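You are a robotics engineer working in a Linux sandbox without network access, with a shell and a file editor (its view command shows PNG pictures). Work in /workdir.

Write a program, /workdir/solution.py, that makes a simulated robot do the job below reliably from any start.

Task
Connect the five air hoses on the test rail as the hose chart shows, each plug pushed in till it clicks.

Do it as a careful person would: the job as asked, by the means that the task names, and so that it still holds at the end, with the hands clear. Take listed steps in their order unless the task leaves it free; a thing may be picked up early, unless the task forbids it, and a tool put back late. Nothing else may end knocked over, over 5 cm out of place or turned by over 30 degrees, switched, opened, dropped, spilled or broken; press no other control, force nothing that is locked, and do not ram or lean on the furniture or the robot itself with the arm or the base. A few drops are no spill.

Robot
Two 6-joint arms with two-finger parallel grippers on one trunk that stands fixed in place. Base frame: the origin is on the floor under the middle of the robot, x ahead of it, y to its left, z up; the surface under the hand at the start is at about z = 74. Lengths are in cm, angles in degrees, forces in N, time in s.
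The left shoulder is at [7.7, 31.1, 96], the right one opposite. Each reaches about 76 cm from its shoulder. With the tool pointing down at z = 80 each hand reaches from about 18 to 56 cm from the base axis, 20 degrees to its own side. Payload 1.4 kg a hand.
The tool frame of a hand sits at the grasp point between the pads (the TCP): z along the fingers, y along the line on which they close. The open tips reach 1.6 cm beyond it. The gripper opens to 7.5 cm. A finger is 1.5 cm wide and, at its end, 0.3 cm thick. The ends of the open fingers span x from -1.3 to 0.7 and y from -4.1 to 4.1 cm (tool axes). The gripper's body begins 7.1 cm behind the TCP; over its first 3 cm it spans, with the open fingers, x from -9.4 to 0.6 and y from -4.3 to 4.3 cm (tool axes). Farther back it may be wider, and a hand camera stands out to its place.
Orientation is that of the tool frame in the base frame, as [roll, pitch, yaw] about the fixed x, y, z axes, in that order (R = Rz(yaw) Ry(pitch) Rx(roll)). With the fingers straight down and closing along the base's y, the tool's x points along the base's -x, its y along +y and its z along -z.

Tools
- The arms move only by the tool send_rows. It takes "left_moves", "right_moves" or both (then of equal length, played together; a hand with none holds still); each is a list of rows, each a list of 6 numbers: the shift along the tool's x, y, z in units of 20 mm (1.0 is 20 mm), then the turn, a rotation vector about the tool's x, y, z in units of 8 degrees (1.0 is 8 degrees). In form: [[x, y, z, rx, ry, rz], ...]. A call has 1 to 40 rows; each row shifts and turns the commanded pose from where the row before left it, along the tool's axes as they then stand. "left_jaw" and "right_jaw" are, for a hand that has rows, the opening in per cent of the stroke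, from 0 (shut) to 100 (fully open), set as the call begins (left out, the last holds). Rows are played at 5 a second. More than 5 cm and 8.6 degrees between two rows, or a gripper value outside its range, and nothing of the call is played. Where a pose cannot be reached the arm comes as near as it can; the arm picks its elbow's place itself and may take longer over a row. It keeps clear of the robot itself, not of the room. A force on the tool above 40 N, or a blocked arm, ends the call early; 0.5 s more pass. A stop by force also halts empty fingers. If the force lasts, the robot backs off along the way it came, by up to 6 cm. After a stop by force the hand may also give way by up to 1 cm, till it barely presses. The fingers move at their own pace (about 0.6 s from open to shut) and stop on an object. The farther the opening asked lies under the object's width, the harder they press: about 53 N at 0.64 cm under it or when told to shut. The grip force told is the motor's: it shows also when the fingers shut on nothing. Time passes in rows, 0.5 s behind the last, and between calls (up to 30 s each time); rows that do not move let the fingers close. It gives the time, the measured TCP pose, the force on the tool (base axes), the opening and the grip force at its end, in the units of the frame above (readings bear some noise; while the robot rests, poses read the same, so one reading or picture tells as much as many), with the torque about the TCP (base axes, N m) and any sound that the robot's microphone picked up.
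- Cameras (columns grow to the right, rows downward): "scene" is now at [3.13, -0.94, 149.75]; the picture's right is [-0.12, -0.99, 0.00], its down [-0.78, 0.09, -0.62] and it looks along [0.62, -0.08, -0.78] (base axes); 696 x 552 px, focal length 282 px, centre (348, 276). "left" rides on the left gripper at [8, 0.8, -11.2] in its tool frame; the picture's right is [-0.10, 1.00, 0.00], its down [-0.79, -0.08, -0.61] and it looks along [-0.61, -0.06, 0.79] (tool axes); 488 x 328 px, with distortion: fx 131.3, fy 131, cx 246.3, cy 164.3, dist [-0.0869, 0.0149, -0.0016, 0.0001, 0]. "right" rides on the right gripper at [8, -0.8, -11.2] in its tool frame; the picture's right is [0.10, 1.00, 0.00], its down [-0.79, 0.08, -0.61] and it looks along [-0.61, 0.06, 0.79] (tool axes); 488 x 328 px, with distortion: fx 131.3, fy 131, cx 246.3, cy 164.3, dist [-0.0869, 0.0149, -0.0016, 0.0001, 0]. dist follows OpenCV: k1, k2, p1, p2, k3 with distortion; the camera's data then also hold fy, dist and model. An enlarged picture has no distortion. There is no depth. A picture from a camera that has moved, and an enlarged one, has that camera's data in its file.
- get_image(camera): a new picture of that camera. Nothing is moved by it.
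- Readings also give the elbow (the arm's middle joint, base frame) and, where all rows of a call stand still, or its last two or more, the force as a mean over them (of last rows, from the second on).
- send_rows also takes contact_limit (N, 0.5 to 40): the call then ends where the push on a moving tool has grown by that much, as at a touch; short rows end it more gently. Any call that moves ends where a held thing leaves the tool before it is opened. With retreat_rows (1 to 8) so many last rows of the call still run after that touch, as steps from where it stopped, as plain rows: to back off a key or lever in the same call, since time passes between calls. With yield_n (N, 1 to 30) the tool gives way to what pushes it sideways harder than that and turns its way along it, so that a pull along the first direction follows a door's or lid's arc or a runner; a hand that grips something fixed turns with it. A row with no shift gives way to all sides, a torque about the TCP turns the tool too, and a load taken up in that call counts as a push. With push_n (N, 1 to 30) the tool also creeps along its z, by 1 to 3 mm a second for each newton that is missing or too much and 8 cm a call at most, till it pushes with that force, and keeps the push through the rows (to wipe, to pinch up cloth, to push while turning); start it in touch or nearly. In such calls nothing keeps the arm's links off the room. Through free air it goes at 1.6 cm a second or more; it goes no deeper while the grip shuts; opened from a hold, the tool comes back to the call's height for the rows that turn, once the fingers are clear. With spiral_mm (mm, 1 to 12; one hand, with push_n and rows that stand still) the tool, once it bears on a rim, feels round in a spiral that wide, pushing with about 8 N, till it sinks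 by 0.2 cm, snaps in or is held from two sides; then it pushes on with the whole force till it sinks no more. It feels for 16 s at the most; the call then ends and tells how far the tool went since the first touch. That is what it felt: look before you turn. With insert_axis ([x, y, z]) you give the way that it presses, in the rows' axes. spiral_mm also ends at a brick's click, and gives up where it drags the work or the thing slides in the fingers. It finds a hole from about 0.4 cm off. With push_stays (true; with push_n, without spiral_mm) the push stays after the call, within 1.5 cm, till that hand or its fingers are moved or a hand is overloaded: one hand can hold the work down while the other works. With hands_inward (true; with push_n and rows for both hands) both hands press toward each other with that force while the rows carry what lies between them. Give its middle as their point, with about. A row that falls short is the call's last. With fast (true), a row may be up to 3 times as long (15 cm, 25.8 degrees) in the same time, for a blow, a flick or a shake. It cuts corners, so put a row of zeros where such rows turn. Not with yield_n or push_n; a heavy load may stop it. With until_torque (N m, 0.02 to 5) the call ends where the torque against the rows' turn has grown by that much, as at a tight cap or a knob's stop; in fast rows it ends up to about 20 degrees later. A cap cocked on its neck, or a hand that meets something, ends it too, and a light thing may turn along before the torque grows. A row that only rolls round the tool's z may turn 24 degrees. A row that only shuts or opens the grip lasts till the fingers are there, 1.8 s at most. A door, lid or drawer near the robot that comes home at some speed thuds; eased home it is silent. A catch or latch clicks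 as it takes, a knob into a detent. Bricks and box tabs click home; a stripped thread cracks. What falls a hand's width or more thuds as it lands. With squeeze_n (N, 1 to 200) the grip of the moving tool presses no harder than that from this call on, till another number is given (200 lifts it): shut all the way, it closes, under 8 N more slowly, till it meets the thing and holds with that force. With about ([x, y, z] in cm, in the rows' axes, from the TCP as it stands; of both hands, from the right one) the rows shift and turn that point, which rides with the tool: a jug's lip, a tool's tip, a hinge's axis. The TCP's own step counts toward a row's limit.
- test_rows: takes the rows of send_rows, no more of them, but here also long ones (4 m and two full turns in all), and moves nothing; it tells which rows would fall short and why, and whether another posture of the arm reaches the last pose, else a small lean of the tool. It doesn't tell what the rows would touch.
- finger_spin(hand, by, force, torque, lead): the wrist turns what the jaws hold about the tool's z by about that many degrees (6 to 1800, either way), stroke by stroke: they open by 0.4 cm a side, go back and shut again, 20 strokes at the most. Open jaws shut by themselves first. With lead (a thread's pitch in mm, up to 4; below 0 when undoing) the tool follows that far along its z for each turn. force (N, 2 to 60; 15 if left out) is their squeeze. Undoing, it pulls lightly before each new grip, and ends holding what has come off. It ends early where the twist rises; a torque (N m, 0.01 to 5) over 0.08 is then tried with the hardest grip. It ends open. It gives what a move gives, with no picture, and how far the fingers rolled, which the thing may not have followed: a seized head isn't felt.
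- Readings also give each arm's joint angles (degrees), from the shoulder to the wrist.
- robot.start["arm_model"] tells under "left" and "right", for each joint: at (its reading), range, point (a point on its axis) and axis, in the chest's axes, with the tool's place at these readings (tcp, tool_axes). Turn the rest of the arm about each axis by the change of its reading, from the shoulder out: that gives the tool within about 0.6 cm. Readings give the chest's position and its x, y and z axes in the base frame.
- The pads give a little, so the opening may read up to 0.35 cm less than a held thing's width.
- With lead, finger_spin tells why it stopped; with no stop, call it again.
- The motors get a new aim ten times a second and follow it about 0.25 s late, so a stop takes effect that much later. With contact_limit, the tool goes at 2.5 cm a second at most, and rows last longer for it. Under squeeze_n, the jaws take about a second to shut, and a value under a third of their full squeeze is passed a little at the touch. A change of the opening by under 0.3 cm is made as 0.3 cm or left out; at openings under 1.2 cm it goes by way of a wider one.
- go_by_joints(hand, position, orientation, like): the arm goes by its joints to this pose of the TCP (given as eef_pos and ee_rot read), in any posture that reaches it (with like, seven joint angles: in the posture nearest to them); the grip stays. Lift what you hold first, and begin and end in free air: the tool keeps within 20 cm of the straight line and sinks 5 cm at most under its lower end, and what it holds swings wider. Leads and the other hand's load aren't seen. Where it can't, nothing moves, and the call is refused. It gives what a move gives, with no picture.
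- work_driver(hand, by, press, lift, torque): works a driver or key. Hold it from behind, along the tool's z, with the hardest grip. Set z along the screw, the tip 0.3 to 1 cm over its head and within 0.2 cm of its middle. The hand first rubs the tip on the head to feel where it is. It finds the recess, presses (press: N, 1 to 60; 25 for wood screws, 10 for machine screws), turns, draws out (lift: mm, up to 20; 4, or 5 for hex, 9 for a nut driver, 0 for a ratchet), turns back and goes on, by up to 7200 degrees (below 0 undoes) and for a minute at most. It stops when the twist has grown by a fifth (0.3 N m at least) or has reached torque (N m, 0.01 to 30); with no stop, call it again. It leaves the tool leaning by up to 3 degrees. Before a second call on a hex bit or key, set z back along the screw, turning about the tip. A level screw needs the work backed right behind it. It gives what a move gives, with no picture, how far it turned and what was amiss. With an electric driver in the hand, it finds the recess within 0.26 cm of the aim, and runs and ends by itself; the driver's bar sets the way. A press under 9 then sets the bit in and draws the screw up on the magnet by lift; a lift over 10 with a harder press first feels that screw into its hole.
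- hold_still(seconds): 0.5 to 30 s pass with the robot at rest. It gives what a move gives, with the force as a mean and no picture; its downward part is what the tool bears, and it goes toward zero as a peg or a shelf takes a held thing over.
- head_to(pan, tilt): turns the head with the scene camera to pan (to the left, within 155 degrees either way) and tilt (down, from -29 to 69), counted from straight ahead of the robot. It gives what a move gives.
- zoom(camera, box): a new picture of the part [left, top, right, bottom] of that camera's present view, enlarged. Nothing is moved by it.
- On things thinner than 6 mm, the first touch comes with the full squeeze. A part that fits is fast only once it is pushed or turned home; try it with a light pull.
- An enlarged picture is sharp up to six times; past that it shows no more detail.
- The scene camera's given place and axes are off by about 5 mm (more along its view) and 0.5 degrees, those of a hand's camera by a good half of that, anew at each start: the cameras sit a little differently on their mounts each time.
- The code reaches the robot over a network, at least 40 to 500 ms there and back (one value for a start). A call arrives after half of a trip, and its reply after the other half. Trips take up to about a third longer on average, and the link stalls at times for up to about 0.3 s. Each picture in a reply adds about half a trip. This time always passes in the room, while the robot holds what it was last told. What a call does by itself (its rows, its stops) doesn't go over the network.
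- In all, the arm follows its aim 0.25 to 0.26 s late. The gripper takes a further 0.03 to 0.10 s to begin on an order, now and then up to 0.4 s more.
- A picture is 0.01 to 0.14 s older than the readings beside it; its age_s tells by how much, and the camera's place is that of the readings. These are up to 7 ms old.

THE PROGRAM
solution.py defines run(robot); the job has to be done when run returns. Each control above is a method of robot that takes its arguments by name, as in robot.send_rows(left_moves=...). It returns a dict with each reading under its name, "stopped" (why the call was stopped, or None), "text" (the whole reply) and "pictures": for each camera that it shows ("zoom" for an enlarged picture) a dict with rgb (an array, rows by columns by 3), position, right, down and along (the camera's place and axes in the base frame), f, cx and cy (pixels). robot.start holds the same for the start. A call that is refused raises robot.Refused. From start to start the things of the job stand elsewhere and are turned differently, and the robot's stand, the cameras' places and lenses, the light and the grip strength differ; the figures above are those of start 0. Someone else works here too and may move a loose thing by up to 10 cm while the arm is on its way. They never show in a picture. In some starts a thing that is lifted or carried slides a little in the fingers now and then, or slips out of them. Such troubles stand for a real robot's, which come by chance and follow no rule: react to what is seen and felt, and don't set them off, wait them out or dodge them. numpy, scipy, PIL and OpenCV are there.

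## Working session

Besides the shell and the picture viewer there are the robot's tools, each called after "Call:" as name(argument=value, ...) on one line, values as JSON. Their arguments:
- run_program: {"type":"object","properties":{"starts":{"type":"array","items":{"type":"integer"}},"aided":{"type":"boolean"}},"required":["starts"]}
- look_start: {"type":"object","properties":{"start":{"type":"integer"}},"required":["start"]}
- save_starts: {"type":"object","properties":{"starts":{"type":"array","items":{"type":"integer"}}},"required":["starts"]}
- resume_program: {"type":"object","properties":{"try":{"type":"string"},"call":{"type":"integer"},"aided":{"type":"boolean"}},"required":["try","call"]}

Start 0 reads:
time_s: 0.0
left_eef_pos: [26.5, 46.53, 102.4]
left_ee_rot: [179.0, 0.0, -179.5]
left_contact_force: [0.1, 0.4, 0.5]
left_wrist_torque: [0.03, 0.01, 0.02]
left_opening: 7.5
left_gripper_force: 0.0
left_joint angles: [-33.2, 6.1, 0.0, 88.2, 85.2, 90.9, -32.7]
left_elbow: [10.0, 32.6, 122.3]
right_eef_pos: [25.65, -9.76, 102.24]
right_ee_rot: [179.9, 0.5, -179.7]
right_contact_force: [-0.1, 0.8, -0.2]
right_wrist_torque: [-0.01, 0.0, -0.01]
right_opening: 7.5
right_gripper_force: 0.3
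right_joint angles: [40.2, 9.6, 0.0, 84.5, 85.5, 90.3, 40.0]
right_elbow: [10.89, -25.91, 122.0]
chest position: [-0.01, 0.0, 95.98]
chest axes: [[1.0, 0.0, 0.0], [0.0, 1.0, 0.0], [0.0, 0.0, 1.0]]
head pan, tilt: [-7.0, 51.4]
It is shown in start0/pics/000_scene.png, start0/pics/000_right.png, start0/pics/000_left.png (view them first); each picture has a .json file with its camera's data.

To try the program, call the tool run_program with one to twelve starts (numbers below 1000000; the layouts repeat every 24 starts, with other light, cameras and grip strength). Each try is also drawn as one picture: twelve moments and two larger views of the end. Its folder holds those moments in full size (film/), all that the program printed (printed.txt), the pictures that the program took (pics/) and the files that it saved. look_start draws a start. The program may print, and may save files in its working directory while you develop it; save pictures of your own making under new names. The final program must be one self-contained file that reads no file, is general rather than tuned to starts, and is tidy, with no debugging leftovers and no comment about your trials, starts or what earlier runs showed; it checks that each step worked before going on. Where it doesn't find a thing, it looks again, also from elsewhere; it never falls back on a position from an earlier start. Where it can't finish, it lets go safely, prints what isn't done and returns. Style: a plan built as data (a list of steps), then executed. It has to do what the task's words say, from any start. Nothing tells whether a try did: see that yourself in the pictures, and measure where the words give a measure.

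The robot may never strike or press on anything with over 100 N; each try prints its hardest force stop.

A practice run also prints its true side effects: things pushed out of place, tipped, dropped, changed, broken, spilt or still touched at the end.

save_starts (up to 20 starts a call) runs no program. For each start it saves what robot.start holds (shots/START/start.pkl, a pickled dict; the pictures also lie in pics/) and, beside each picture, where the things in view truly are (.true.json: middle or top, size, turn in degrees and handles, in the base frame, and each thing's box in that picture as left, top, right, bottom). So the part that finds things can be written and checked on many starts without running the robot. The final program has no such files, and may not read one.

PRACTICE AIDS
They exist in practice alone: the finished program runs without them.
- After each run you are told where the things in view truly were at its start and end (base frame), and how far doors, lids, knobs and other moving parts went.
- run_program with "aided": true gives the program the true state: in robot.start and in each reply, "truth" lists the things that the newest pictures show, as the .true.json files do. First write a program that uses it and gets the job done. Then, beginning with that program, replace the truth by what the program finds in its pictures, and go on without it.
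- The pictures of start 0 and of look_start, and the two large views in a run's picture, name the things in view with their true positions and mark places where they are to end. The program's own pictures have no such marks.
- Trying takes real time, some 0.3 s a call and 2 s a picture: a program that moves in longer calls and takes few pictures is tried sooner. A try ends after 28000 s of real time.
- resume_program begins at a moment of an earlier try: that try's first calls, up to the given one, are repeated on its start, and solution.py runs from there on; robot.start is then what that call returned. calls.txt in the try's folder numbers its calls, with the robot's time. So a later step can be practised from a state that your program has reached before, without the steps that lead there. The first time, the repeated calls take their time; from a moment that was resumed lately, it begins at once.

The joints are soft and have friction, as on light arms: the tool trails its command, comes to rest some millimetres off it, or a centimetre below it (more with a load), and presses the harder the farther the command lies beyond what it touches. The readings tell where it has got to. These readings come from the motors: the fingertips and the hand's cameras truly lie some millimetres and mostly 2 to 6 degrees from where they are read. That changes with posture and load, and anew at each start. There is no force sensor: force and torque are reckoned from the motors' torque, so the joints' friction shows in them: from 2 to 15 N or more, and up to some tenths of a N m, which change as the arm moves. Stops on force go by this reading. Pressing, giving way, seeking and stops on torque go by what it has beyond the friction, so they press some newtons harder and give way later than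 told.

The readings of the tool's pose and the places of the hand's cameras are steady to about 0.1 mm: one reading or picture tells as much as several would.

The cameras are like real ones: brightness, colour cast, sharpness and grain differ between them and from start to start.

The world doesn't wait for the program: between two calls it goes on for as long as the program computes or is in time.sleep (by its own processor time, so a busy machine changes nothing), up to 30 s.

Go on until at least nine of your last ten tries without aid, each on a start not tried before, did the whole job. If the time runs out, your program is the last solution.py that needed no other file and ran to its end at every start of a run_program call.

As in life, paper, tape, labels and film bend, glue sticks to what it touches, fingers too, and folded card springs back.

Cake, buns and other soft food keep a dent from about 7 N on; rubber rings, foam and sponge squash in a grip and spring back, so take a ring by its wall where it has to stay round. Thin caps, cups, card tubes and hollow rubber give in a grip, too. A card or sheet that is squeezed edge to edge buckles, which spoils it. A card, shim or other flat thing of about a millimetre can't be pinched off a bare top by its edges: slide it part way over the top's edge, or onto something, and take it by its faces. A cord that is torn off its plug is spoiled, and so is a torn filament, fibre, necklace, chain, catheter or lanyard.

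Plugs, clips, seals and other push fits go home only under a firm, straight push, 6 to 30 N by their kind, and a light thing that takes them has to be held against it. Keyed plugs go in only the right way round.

```bash
cd /workdir; ls -laR . | head -50; cat start0/pics/*.json; nproc; free -g; python3 -V
```

```text
.:
total 16
drwxr-xr-x  4 agent agent 4096 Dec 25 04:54 .
drwxr-xr-x 22 root  root  4096 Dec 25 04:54 ..
drwxr-xr-x  2 agent agent 4096 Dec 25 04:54 pics
drwxr-xr-x  3 agent agent 4096 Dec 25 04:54 start0

./pics:
total 8
drwxr-xr-x 2 agent agent 4096 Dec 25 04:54 .
drwxr-xr-x 4 agent agent 4096 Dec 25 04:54 ..

./start0:
total 12
drwxr-xr-x 3 agent agent 4096 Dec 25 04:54 .
drwxr-xr-x 4 agent agent 4096 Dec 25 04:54 ..
drwxr-xr-x 2 agent agent 4096 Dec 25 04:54 pics

./start0/pics:
total 924
drwxr-xr-x 2 agent agent   4096 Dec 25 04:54 .
drwxr-xr-x 3 agent agent   4096 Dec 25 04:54 ..
-rw-r--r-- 1 agent agent    275 Jan  1  1970 000_left.json
-rw-r--r-- 1 agent agent 203438 Jan  1  1970 000_left.png
-rw-r--r-- 1 agent agent    276 Jan  1  1970 000_right.json
-rw-r--r-- 1 agent agent 186431 Jan  1  1970 000_right.png
-rw-r--r-- 1 agent agent    196 Jan  1  1970 000_scene.json
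-rw-r--r-- 1 agent agent 530398 Jan  1  1970 000_scene.png
{"position": [18.47, 47.11, 113.57], "right": [0.0885, 0.9959, 0.0169], "down": [0.788, -0.0804, 0.6104], "along": [0.6093, -0.0407, -0.7919], "f": 131.3, "cx": 246.3, "cy": 164.3, "fy": 131.0, "dist": [-0.0869, 0.0149, -0.0016, 0.0001, 0], "model": "radial", "age_s": 0.033}{"position": [17.58, -10.7, 113.27], "right": [-0.1034, 0.9947, -0.0006], "down": [0.7811, 0.0815, 0.6192], "along": [0.6159, 0.0635, -0.7853], "f": 131.3, "cx": 246.3, "cy": 164.3, "fy": 131.0, "dist": [-0.0869, 0.0149, -0.0016, 0.0001, 0], "model": "radial", "age_s": 0.052}{"position": [3.13, -0.94, 149.75], "right": [-0.1211, -0.9926, 0.0], "down": [-0.7758, 0.0946, -0.6239], "along": [0.6193, -0.0755, -0.7815], "f": 281.9, "cx": 348.0, "cy": 276.0, "age_s": 0.032}2
               total        used        free      shared  buff/cache   available
Mem:               3           0           3           0           0           3
Swap:              0           0           0
Python 3.13.15
```

View /workdir/start0/pics/000_scene.png

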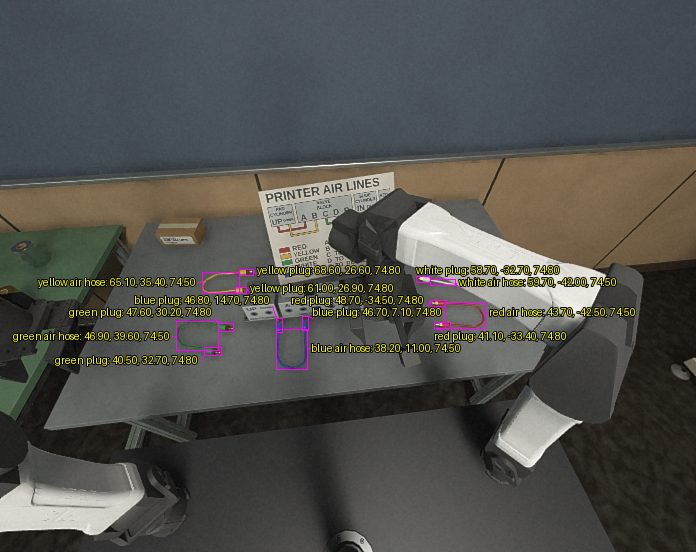

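View /workdir/start0/pics/000_right.png

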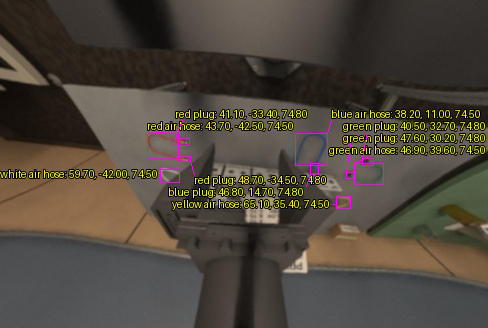

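View /workdir/start0/pics/000_left.png

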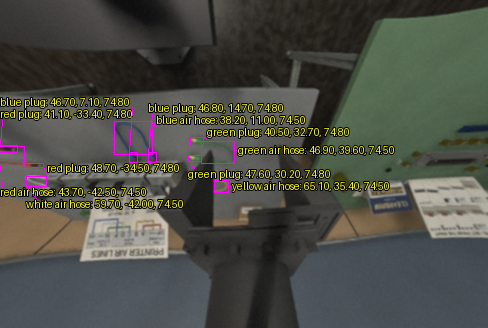

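Call:
save_starts(starts=[0,1,2,3,4,5,6,7,8,9,10,11,12,13,14,15,16,17,18,19])

```text
shots/0: start.pkl, pics/000_scene.true.json, pics/000_right.true.json, pics/000_left.true.json
shots/1: start.pkl, pics/000_scene.true.json, pics/000_right.true.json, pics/000_left.true.json
shots/2: start.pkl, pics/000_scene.true.json, pics/000_right.true.json, pics/000_left.true.json
shots/3: start.pkl, pics/000_scene.true.json, pics/000_right.true.json, pics/000_left.true.json
shots/4: start.pkl, pics/000_scene.true.json, pics/000_right.true.json, pics/000_left.true.json
shots/5: start.pkl, pics/000_scene.true.json, pics/000_right.true.json, pics/000_left.true.json
shots/6: start.pkl, pics/000_scene.true.json, pics/000_right.true.json, pics/000_left.true.json
shots/7: start.pkl, pics/000_scene.true.json, pics/000_right.true.json, pics/000_left.true.json
shots/8: start.pkl, pics/000_scene.true.json, pics/000_right.true.json, pics/000_left.true.json
shots/9: start.pkl, pics/000_scene.true.json, pics/000_right.true.json, pics/000_left.true.json
shots/10: start.pkl, pics/000_scene.true.json, pics/000_right.true.json, pics/000_left.true.json
shots/11: start.pkl, pics/000_scene.true.json, pics/000_right.true.json, pics/000_left.true.json
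shots/12: start.pkl, pics/000_scene.true.json, pics/000_right.true.json, pics/000_left.true.json
shots/13: start.pkl, pics/000_scene.true.json, pics/000_right.true.json, pics/000_left.true.json
shots/14: start.pkl, pics/000_scene.true.json, pics/000_right.true.json, pics/000_left.true.json
shots/15: start.pkl, pics/000_scene.true.json, pics/000_right.true.json, pics/000_left.true.json
shots/16: start.pkl, pics/000_scene.true.json, pics/000_right.true.json, pics/000_left.true.json
shots/17: start.pkl, pics/000_scene.true.json, pics/000_right.true.json, pics/000_left.true.json
shots/18: start.pkl, pics/000_scene.true.json, pics/000_right.true.json, pics/000_left.true.json
shots/19: start.pkl, pics/000_scene.true.json, pics/000_right.true.json, pics/000_left.true.json
```

Call:
look_start(start=1)

```text
time_s: 0.0
left_eef_pos: [26.45, 46.41, 102.03]
left_ee_rot: [179.3, -0.1, -179.8]
left_contact_force: [-0.1, 0.2, -0.6]
left_wrist_torque: [-0.01, 0.05, -0.01]
left_opening: 7.49
left_gripper_force: 0.1
left_joint angles: [-33.2, 5.9, 0.0, 89.2, 84.6, 90.6, -32.9]
left_elbow: [9.99, 32.58, 122.3]
right_eef_pos: [26.21, -46.24, 101.95]
right_ee_rot: [-179.1, 0.0, 179.7]
right_contact_force: [1.1, 0.3, -0.1]
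right_wrist_torque: [-0.02, -0.01, 0.01]
right_opening: 7.49
right_gripper_force: 0.0
right_joint angles: [-33.0, 5.1, 0.0, 90.3, 84.1, 90.7, -32.7]
right_elbow: [9.59, -32.4, 122.3]
chest position: [-0.0, 0.01, 96.0]
chest axes: [[1.0, -0.0004, 0.0], [0.0004, 1.0, 0.0], [0.0, 0.0, 1.0]]
head pan, tilt: [9.4, 61.2]
pictures: runs/002_start1/pics/000_scene.png, runs/002_start1/pics/000_right.png, runs/002_start1/pics/000_left.png
```

Call:
save_starts(starts=[20,21,22,23])

```text
shots/20: start.pkl, pics/000_scene.true.json, pics/000_right.true.json, pics/000_left.true.json
shots/21: start.pkl, pics/000_scene.true.json, pics/000_right.true.json, pics/000_left.true.json
shots/22: start.pkl, pics/000_scene.true.json, pics/000_right.true.json, pics/000_left.true.json
shots/23: start.pkl, pics/000_scene.true.json, pics/000_right.true.json, pics/000_left.true.json
```

```bash
cd /workdir; cat shots/1/pics/000_scene.true.json; echo; python3 -c "
import pickle
d=pickle.load(open('shots/1/start.pkl','rb'))
for k,v in d.items():
    if k=='pictures':
        for c,p in v.items(): print(c,{a:(b if a!='rgb' else b.shape) for a,b in p.items()})
    else: print(k,repr(v))
"; ls shots/1/pics
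```

```text
{"time_s": 0.0, "things": [{"name": "red air hose", "centre": [68.0, -25.5, 74.5], "corners": [[67.9, -30.2, 74.3], [72.4, -27.6, 74.3], [67.9, -18.1, 74.8], [61.4, -22.1, 74.8]], "top_z": 74.8, "box": [437, 214, 473, 239]}, {"name": "red plug", "centre": [66.7, -16.2, 74.8], "size": [1.7, 1.7, 4.3], "yaw": 32.0, "tilt": 90, "foot_top_z": [74.0, 75.7], "box": [424, 219, 437, 226]}, {"name": "yellow air hose", "centre": [63.6, 34.6, 74.5], "corners": [[60.2, 28.0, 74.8], [67.8, 28.5, 74.8], [65.3, 39.0, 74.3], [60.6, 38.5, 74.3]], "top_z": 74.8, "box": [265, 202, 300, 222]}, {"name": "yellow plug", "centre": [67.9, 26.2, 74.8], "size": [1.7, 1.7, 4.3], "yaw": -177.0, "tilt": 90, "foot_top_z": [74.0, 75.7], "box": [300, 201, 313, 207]}, {"name": "yellow plug", "centre": [60.3, 25.7, 74.8], "size": [1.7, 1.7, 4.3], "yaw": -176.0, "tilt": 90, "foot_top_z": [74.0, 75.7], "box": [296, 218, 305, 224]}, {"name": "green air hose", "centre": [47.7, 37.9, 74.5], "corners": [[47.3, 30.4, 74.8], [54.0, 33.9, 74.8], [48.3, 43.0, 74.3], [44.1, 40.7, 74.3]], "top_z": 74.8, "box": [239, 232, 279, 260]}, {"name": "green plug", "centre": [55.1, 31.9, 74.8], "size": [1.7, 1.7, 4.3], "yaw": -152.0, "tilt": 90, "foot_top_z": [74.0, 75.7], "box": [273, 228, 288, 235]}, {"name": "green plug", "centre": [48.3, 28.4, 74.8], "size": [1.7, 1.7, 4.3], "yaw": -152.0, "tilt": 90, "foot_top_z": [74.0, 75.7], "box": [278, 246, 293, 254]}, {"name": "white air hose", "centre": [70.9, -36.8, 74.5], "corners": [[72.3, -41.0, 74.3], [76.2, -31.5, 74.8], [68.8, -29.7, 74.9], [67.5, -41.0, 74.3]], "top_z": 74.9, "box": [471, 207, 508, 234]}, {"name": "white plug", "centre": [69.3, -27.5, 74.9], "size": [1.7, 1.7, 4.3], "yaw": -14.0, "tilt": 89, "foot_top_z": [74.0, 75.7], "box": [458, 219, 472, 226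]}, {"name": "white plug", "centre": [76.7, -29.4, 74.8], "size": [1.7, 1.7, 4.3], "yaw": -14.0, "tilt": 90, "foot_top_z": [74.0, 75.7], "box": [462, 203, 476, 210]}, {"name": "blue air hose", "centre": [32.8, -1.2, 74.5], "corners": [[29.6, -5.0, 74.3], [39.6, -3.9, 74.8], [38.5, 3.6, 74.8], [28.7, 0.7, 74.3]], "top_z": 74.8, "box": [358, 289, 388, 328]}, {"name": "blue plug", "centre": [40.7, 3.9, 74.8], "size": [1.7, 1.7, 4.3], "yaw": -82.0, "tilt": 90, "foot_top_z": [74.0, 75.7], "box": [356, 276, 362, 290]}, {"name": "blue plug", "centre": [41.8, -3.6, 74.8], "size": [1.7, 1.7, 4.3], "yaw": -82.0, "tilt": 90, "foot_top_z": [74.0, 75.7], "box": [382, 276, 388, 290]}]}
stopped None
text 'time_s: 0.0\nleft_eef_pos: [26.45, 46.41, 102.03]\nleft_ee_rot: [179.3, -0.1, -179.8]\nleft_contact_force: [-0.1, 0.2, -0.6]\nleft_wrist_torque: [-0.01, 0.05, -0.01]\nleft_opening: 7.49\nleft_gripper_force: 0.1\nleft_joint angles: [-33.2, 5.9, 0.0, 89.2, 84.6, 90.6, -32.9]\nleft_elbow: [9.99, 32.58, 122.3]\nright_eef_pos: [26.21, -46.24, 101.95]\nright_ee_rot: [-179.1, 0.0, 179.7]\nright_contact_force: [1.1, 0.3, -0.1]\nright_wrist_torque: [-0.02, -0.01, 0.01]\nright_opening: 7.49\nright_gripper_force: 0.0\nright_joint angles: [-33.0, 5.1, 0.0, 90.3, 84.1, 90.7, -32.7]\nright_elbow: [9.59, -32.4, 122.3]\nchest position: [-0.0, 0.01, 96.0]\nchest axes: [[1.0, -0.0004, 0.0], [0.0004, 1.0, 0.0], [0.0, 0.0, 1.0]]\nhead pan, tilt: [9.4, 61.2]'
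time_s 0.0
left_eef_pos [26.45, 46.41, 102.03]
left_ee_rot [179.3, -0.1, -179.8]
left_contact_force [-0.1, 0.2, -0.6]
left_wrist_torque [-0.01, 0.05, -0.01]
left_opening 7.49
left_gripper_force 0.1
left_joint angles [-33.2, 5.9, 0.0, 89.2, 84.6, 90.6, -32.9]
left_elbow [9.99, 32.58, 122.3]
right_eef_pos [26.21, -46.24, 101.95]
right_ee_rot [-179.1, 0.0, 179.7]
right_contact_force [1.1, 0.3, -0.1]
right_wrist_torque [-0.02, -0.01, 0.01]
right_opening 7.49
right_gripper_force 0.0
right_joint angles [-33.0, 5.1, 0.0, 90.3, 84.1, 90.7, -32.7]
right_elbow [9.59, -32.4, 122.3]
chest position [-0.0, 0.01, 96.0]
chest axes [[1.0, -0.0004, 0.0], [0.0004, 1.0, 0.0], [0.0, 0.0, 1.0]]
head pan, tilt [9.4, 61.2]
scene {'position': array([  2.01,   1.1 , 148.51]), 'right': array([ 0.1632, -0.9866,  0.    ]), 'down': array([-0.8643, -0.1429, -0.4823]), 'along': array([ 0.4758,  0.0787, -0.876 ]), 'f': 280.8, 'cx': 348.0, 'cy': 276.0, 'age_s': 0.015, 'rgb': (552, 696, 3)}
right {'position': array([ 18.12, -46.78, 113.08]), 'right': array([-0.0909,  0.9958, -0.0173]), 'down': array([0.7877, 0.0824, 0.6105]), 'along': array([ 0.6094,  0.0419, -0.7917]), 'f': 131.3, 'cx': 246.3, 'cy': 164.3, 'fy': 131.0, 'dist': array([-0.0869,  0.0149, -0.0016,  0.0001,  0.    ]), 'model': 'radial', 'age_s': 0.035, 'rgb': (328, 488, 3)}
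left {'position': array([ 18.51,  47.04, 113.22]), 'right': array([0.0945, 0.9955, 0.0099]), 'down': array([ 0.7888, -0.081 ,  0.6092]), 'along': array([ 0.6073, -0.0498, -0.7929]), 'f': 131.3, 'cx': 246.3, 'cy': 164.3, 'fy': 131.0, 'dist': array([-0.0869,  0.0149, -0.0016,  0.0001,  0.    ]), 'model': 'radial', 'age_s': 0.023, 'rgb': (328, 488, 3)}
arm_model {'left': {'at': [-33.17, 5.91, 0.0, 89.24, 84.57, 90.63, -32.92], 'range': [[-148.0, 173.0], [-88.0, 118.0], [0.0, 0.0], [2.0, 175.0], [-88.0, 88.0], [2.0, 178.0], [-118.0, 118.0]], 'point': [[6.0, 30.0, -4.09], [7.68, 31.09, 0.0], [7.68, 31.09, 0.0], [9.95, 32.58, 26.26], [30.82, 46.22, 30.04], [34.16, 48.41, 22.66], [30.85, 46.29, 19.11]], 'axis': [[0.0, 0.0, -1.0], [-0.5471, 0.837, 0.0], [0.0, 0.0, 0.0], [-0.5471, 0.837, 0.0], [-0.5471, 0.837, 0.0], [0.837, 0.5471, 0.0049], [0.0018, -0.0118, 0.9999]], 'slides': [False, False, False, False, False, False, False], 'tcp': [26.42, 46.42, 6.02], 'tool_axes': [[-1.0, -0.0044, 0.0018], [-0.0044, 0.9999, 0.0118], [-0.0018, 0.0118, -0.9999]]}, 'right': {'at': [-32.99, 5.06, 0.0, 90.32, 84.11, 90.74, -32.68], 'range': [[-148.0, 173.0], [-88.0, 118.0], [0.0, 0.0], [2.0, 175.0], [-88.0, 88.0], [2.0, 178.0], [-118.0, 118.0]], 'point': [[6.0, -30.0, -4.09], [7.68, -31.09, 0.0], [7.68, -31.09, 0.0], [9.63, -32.35, 26.3], [30.56, -45.94, 29.98], [33.93, -48.13, 22.61], [30.62, -46.03, 19.05]], 'axis': [[0.0, 0.0, 1.0], [0.5445, 0.8388, 0.0], [0.0, 0.0, 0.0], [0.5445, 0.8388, 0.0], [0.5445, 0.8388, 0.0], [-0.8387, 0.5445, -0.009], [0.0006, -0.0157, -0.9999]], 'slides': [False, False, False, False, False, False, False], 'tcp': [26.23, -46.22, 5.95], 'tool_axes': [[-1.0, 0.0054, -0.0006], [0.0054, 0.9999, -0.0157], [0.0006, -0.0157, -0.9999]]}}
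000_left.json
000_left.png
000_left.true.json
000_right.json
000_right.png
000_right.true.json
000_scene.json
000_scene.png
000_scene.true.json
```

View /workdir/shots/1/pics/000_scene.png

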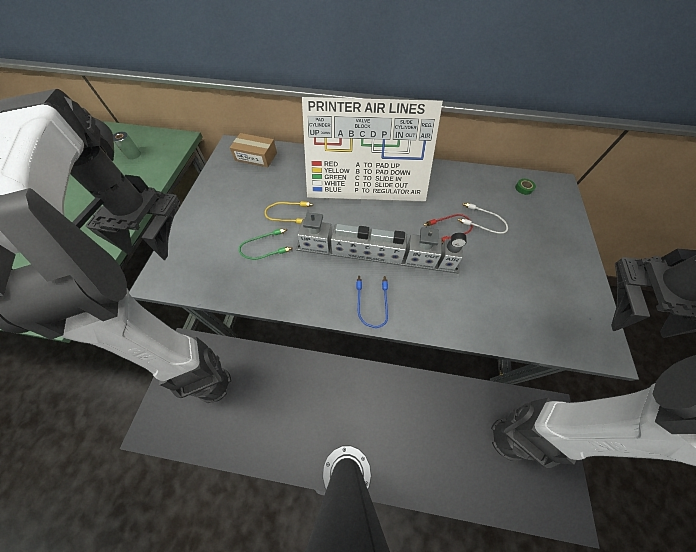

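```bash
cd /workdir; cat > /tmp/mont.py <<'E'
from PIL import Image, ImageDraw
import json
for g in range(4):
    M=Image.new('RGB',(3*640,2*440))
    for i in range(6):
        s=g*6+i
        im=Image.open(f'shots/{s}/pics/000_scene.png').convert('RGB')
        t=json.load(open(f'shots/{s}/pics/000_scene.true.json'))
        bs=[x['box'] for x in t['things']]
        cx=(min(b[0] for b in bs)+max(b[2] for b in bs))//2; cy=(min(b[1] for b in bs)+max(b[3] for b in bs))//2-30
        c=im.crop((cx-200,cy-138,cx+200,cy+137)).resize((640,440),Image.LANCZOS)
        ImageDraw.Draw(c).text((5,5),str(s),fill='yellow')
        M.paste(c,((i%3)*640,(i//3)*440))
    M.save(f'pics/m{g}.png')
E
python3 /tmp/mont.py
python3 - <<'E'
import json,pickle
for s in range(24):
    d=pickle.load(open(f'/workdir/shots/{s}/start.pkl','rb'))
    seen={}
    for c in ['scene','left','right']:
        t=json.load(open(f'/workdir/shots/{s}/pics/000_{c}.true.json'))
        for x in t['things']:
            seen[(x['name'],tuple(x['centre']))]=x
    print(s,d['left_eef_pos'],d['right_eef_pos'],d['head pan, tilt'],d['chest position'])
    print('   ',' | '.join(f"{k[0].split()[0][:3]} {k[1][0]},{k[1][1]} {x['yaw']:.0f}" for k,x in sorted(seen.items()) if 'plug' in k[0]), [k[0] for k in seen if 'plug' not in k[0] and 'hose' not in k[0]])
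E
```

```text
0 [26.5, 46.53, 102.4] [25.65, -9.76, 102.24] [-7.0, 51.4] [-0.01, 0.0, 95.98]
    blu 46.7,7.1 -91 | blu 46.8,14.7 -91 | gre 40.5,32.7 161 | gre 47.6,30.2 161 | red 41.1,-33.4 -8 | red 48.7,-34.5 -8 | whi 58.7,-32.7 -17 | yel 61.0,26.9 178 | yel 68.6,26.6 178 []
1 [26.45, 46.41, 102.03] [26.21, -46.24, 101.95] [9.4, 61.2] [-0.0, 0.01, 96.0]
    blu 40.7,3.9 -82 | blu 41.8,-3.6 -82 | gre 48.3,28.4 -152 | gre 55.1,31.9 -152 | red 66.7,-16.2 32 | whi 69.3,-27.5 -14 | whi 76.7,-29.4 -14 | yel 60.3,25.7 -176 | yel 67.9,26.2 -177 []
2 [28.91, 16.62, 102.23] [39.73, -30.1, 88.41] [7.2, 59.3] [-0.02, -0.0, 96.0]
    blu 39.1,11.2 -77 | blu 40.8,3.8 -77 | gre 34.7,30.8 -148 | gre 41.1,34.9 -148 | red 45.2,-21.6 7 | red 52.7,-20.7 7 | whi 70.2,-15.2 -12 | yel 59.7,42.3 158 []
3 [26.23, 46.17, 102.0] [26.27, -46.25, 101.88] [7.9, 51.4] [-0.01, 0.0, 96.02]
    blu 40.6,-5.8 -112 | blu 43.4,1.2 -112 | gre 45.3,32.7 156 | gre 52.3,29.5 155 | red 37.7,-22.7 17 | red 45.0,-20.4 17 | whi 49.6,-30.6 17 | whi 56.8,-28.4 17 | yel 69.8,30.5 166 | yel 77.2,28.7 166 []
4 [25.99, 8.92, 102.29] [30.23, -15.08, 102.59] [7.0, 58.9] [-0.01, 0.02, 96.0]
    blu 39.5,-0.3 -68 | blu 42.3,-7.4 -68 | gre 40.6,30.5 -159 | gre 47.7,33.3 -159 | red 33.8,-16.7 -12 | red 41.2,-18.3 -12 | yel 70.8,32.7 163 []
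5 [26.31, 46.21, 101.95] [26.21, -46.17, 101.92] [-5.3, 53.1] [-0.0, -0.0, 96.0]
    blu 37.6,1.7 -124 | blu 41.8,8.1 -124 | gre 48.5,37.6 146 | gre 54.1,33.7 142 | red 38.6,-21.3 33 | red 45.0,-17.2 33 | whi 60.0,-31.3 -10 | whi 67.4,-32.6 -10 | yel 61.8,26.3 -149 | yel 68.2,30.2 -149 []
6 [26.29, 46.11, 102.03] [25.95, -8.31, 102.2] [-2.8, 60.5] [0.01, -0.01, 96.01]
    blu 46.0,-2.2 -95 | blu 46.6,5.3 -95 | gre 36.2,17.3 -160 | gre 43.4,19.8 -160 | red 36.0,-31.8 -24 | red 43.0,-34.9 -23 | whi 61.0,-35.2 1 | yel 65.3,28.3 -160 | yel 72.4,30.9 -160 []
7 [30.27, 14.09, 102.27] [24.74, -11.39, 102.13] [4.6, 59.2] [0.02, -0.0, 96.01]
    blu 40.7,-7.6 -116 | blu 44.1,-0.8 -117 | gre 36.2,32.0 180 | gre 43.8,32.0 180 | red 39.0,-34.1 10 | red 46.5,-32.8 10 | yel 73.4,22.8 -162 []
8 [26.48, 46.49, 102.01] [26.19, -46.14, 101.97] [-7.0, 53.0] [0.0, 0.0, 96.02]
    blu 45.3,4.0 -90 | blu 45.3,11.6 -90 | gre 42.2,30.8 146 | gre 48.6,26.6 146 | red 34.4,-24.6 -5 | red 41.9,-25.3 -5 | whi 69.8,-19.6 -22 | yel 59.6,32.3 -153 | yel 66.4,35.8 -153 []
9 [26.28, 7.58, 102.27] [24.52, -47.9, 101.87] [-10.3, 51.5] [-0.0, -0.0, 96.01]
    blu 40.2,-0.8 -75 | blu 42.2,-8.2 -75 | gre 46.9,29.0 142 | red 42.6,-37.7 -8 | red 50.2,-38.7 -7 | whi 71.4,-30.7 -28 | whi 78.1,-34.3 -28 | yel 61.8,27.3 161 []
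10 [26.29, 46.19, 101.95] [26.59, -46.49, 102.04] [-7.0, 58.8] [-0.01, 0.01, 95.99]
    blu 37.5,-1.5 -110 | blu 40.1,5.7 -110 | gre 45.6,25.9 -148 | gre 52.1,29.9 -148 | red 47.4,-35.1 15 | red 54.8,-33.1 15 | whi 64.7,-31.4 7 | whi 72.2,-30.6 7 | yel 63.0,33.1 -177 | yel 70.6,33.4 -178 []
11 [26.24, 46.07, 102.08] [25.93, -8.92, 102.16] [-6.3, 59.2] [0.0, 0.01, 95.98]
    blu 38.3,3.0 -62 | blu 41.9,-3.7 -62 | gre 37.9,27.5 144 | gre 44.0,23.0 144 | red 35.6,-29.9 -33 | red 42.0,-34.0 -33 | whi 58.3,-31.9 1 | yel 67.2,23.8 173 []
12 [27.53, 44.1, 102.01] [24.54, -48.02, 102.0] [-12.0, 52.0] [0.01, 0.01, 96.0]
    blu 41.2,0.6 -71 | blu 43.6,-6.6 -71 | gre 36.4,13.0 -177 | gre 43.9,13.4 -177 | red 44.9,-38.5 4 | red 52.5,-38.0 4 | whi 68.2,-30.0 -16 | whi 75.6,-32.2 -16 | yel 61.8,28.3 -171 | yel 69.3,29.4 -171 []
13 [27.85, 44.22, 102.07] [24.62, -47.95, 101.86] [2.9, 60.6] [-0.01, -0.0, 96.0]
    blu 40.9,-13.6 -101 | blu 42.3,-6.1 -101 | gre 33.8,20.0 174 | gre 41.3,19.2 174 | red 38.8,-21.0 -21 | red 45.9,-23.8 -21 | whi 61.4,-39.2 -1 | whi 69.0,-39.3 -1 | yel 60.6,22.1 174 | yel 68.2,21.4 174 []
14 [27.82, 44.39, 101.99] [24.58, -47.94, 101.95] [-2.9, 58.2] [0.02, -0.01, 96.0]
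    blu 41.8,-15.8 -99 | blu 43.0,-8.3 -99 | gre 38.5,26.1 163 | gre 45.8,23.9 163 | red 40.3,-36.5 33 | red 46.7,-32.4 33 | whi 65.7,-28.6 18 | yel 61.5,30.8 168 | yel 69.0,29.3 168 []
15 [27.79, 44.3, 101.8] [24.37, -48.11, 102.02] [-9.4, 66.5] [0.01, -0.02, 96.01]
    blu 45.6,-4.3 -82 | blu 46.7,-11.9 -82 | gre 38.0,20.7 173 | gre 45.5,19.7 173 | red 37.8,-24.4 9 | red 45.3,-23.2 9 | whi 51.8,-39.2 -15 | whi 59.1,-41.2 -15 | yel 65.6,15.7 159 | yel 72.7,13.0 159 []
16 [22.72, 49.61, 102.04] [28.9, -42.29, 101.92] [5.1, 67.3] [0.02, -0.03, 95.99]
    blu 41.9,5.5 -107 | blu 44.1,12.8 -107 | gre 40.3,40.0 -173 | gre 47.9,40.8 -174 | red 41.6,-26.3 19 | red 48.8,-23.7 20 | whi 63.4,-20.9 -21 | whi 70.5,-23.6 -21 | yel 62.4,45.5 154 | yel 69.3,42.1 153 []
17 [29.75, 15.68, 102.2] [26.27, -46.11, 101.93] [-2.4, 54.6] [0.01, -0.0, 96.0]
    blu 43.2,5.8 -107 | blu 45.4,13.1 -107 | gre 35.8,26.3 -174 | gre 43.3,27.1 -174 | red 43.8,-31.4 -21 | red 51.0,-34.1 -21 | whi 68.4,-27.9 -21 | whi 75.4,-30.7 -21 | yel 69.7,33.5 174 []
18 [25.79, 8.63, 102.31] [26.18, -46.17, 101.89] [3.9, 59.1] [0.01, -0.01, 96.03]
    blu 43.1,-5.2 -67 | blu 46.1,-12.2 -67 | gre 44.1,28.5 -159 | gre 51.2,31.2 -159 | red 35.9,-23.1 26 | red 42.7,-19.9 26 | whi 60.7,-34.4 5 | whi 68.2,-33.7 5 | yel 68.2,25.9 -152 []
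19 [27.54, 44.1, 102.01] [24.55, -47.96, 101.9] [-3.0, 51.9] [0.01, -0.01, 95.98]
    blu 41.6,-17.7 -117 | blu 45.1,-10.9 -118 | gre 45.5,29.7 -164 | gre 52.8,31.7 -165 | red 33.9,-32.6 29 | red 40.5,-28.9 29 | whi 62.1,-37.7 27 | whi 68.8,-34.2 27 | yel 65.9,24.9 -150 | yel 72.5,28.7 -150 []
20 [26.46, 46.47, 102.14] [26.29, -46.2, 101.92] [-0.8, 56.7] [-0.0, 0.0, 95.99]
    blu 42.5,-3.5 -74 | blu 44.6,-10.8 -74 | gre 54.6,28.5 141 | red 35.3,-30.9 6 | red 42.8,-30.1 6 | whi 62.0,-32.0 7 | whi 69.5,-31.1 7 | yel 66.2,26.1 -154 | yel 72.5,28.6 -159 []
21 [25.87, 8.42, 102.25] [26.23, -46.15, 101.9] [-4.2, 49.3] [-0.02, -0.0, 96.0]
    blu 42.8,-5.4 -79 | blu 44.3,-12.9 -78 | gre 36.5,22.4 -146 | gre 42.9,26.6 -146 | red 33.9,-20.1 -14 | red 41.2,-22.0 -14 | whi 50.4,-30.8 5 | whi 58.0,-30.2 5 []
22 [24.92, 48.21, 102.17] [27.51, -44.25, 101.77] [-1.2, 57.3] [-0.01, 0.01, 96.0]
    blu 38.3,2.6 -106 | blu 40.4,9.9 -107 | gre 64.8,25.1 159 | red 39.7,-15.4 -10 | red 47.2,-16.7 -9 | whi 55.9,-22.6 32 | yel 60.7,37.4 178 | yel 68.2,37.1 177 []
23 [26.24, 46.2, 102.01] [26.48, -46.58, 102.0] [1.4, 61.4] [-0.0, -0.0, 96.0]
    blu 38.5,-0.1 -60 | blu 42.3,-6.7 -60 | gre 33.7,22.5 -172 | gre 41.2,23.6 -172 | red 39.6,-33.4 16 | red 46.9,-31.3 16 | whi 51.4,-33.6 -6 | whi 59.0,-34.4 -5 | yel 65.6,25.3 -178 | yel 73.2,25.5 -179 []Traceback (most recent call last):
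  File "/tmp/mont.py", line 9, in <module>
    bs=[x['box'] for x in t['things']]
        ~^^^^^^^
KeyError: 'box'
```

View /workdir/pics/m0.png

```text
The path /workdir/pics/m0.png does not exist. Please provide a valid path.
```

View /workdir/pics/m1.png

```text
The path /workdir/pics/m1.png does not exist. Please provide a valid path.
```

```bash
cd /workdir; sed -i "s/for x in t\['things'\]\]/for x in t['things'] if 'box' in x]/" /tmp/mont.py; python3 /tmp/mont.py; grep -ho '"name": "[^"]*"' shots/*/pics/*.true.json | sort | uniq -c
```

```text
     72 "name": "blue air hose"
    144 "name": "blue plug"
     72 "name": "green air hose"
    135 "name": "green plug"
     72 "name": "red air hose"
    141 "name": "red plug"
     72 "name": "white air hose"
    111 "name": "white plug"
     66 "name": "yellow air hose"
    117 "name": "yellow plug"
```

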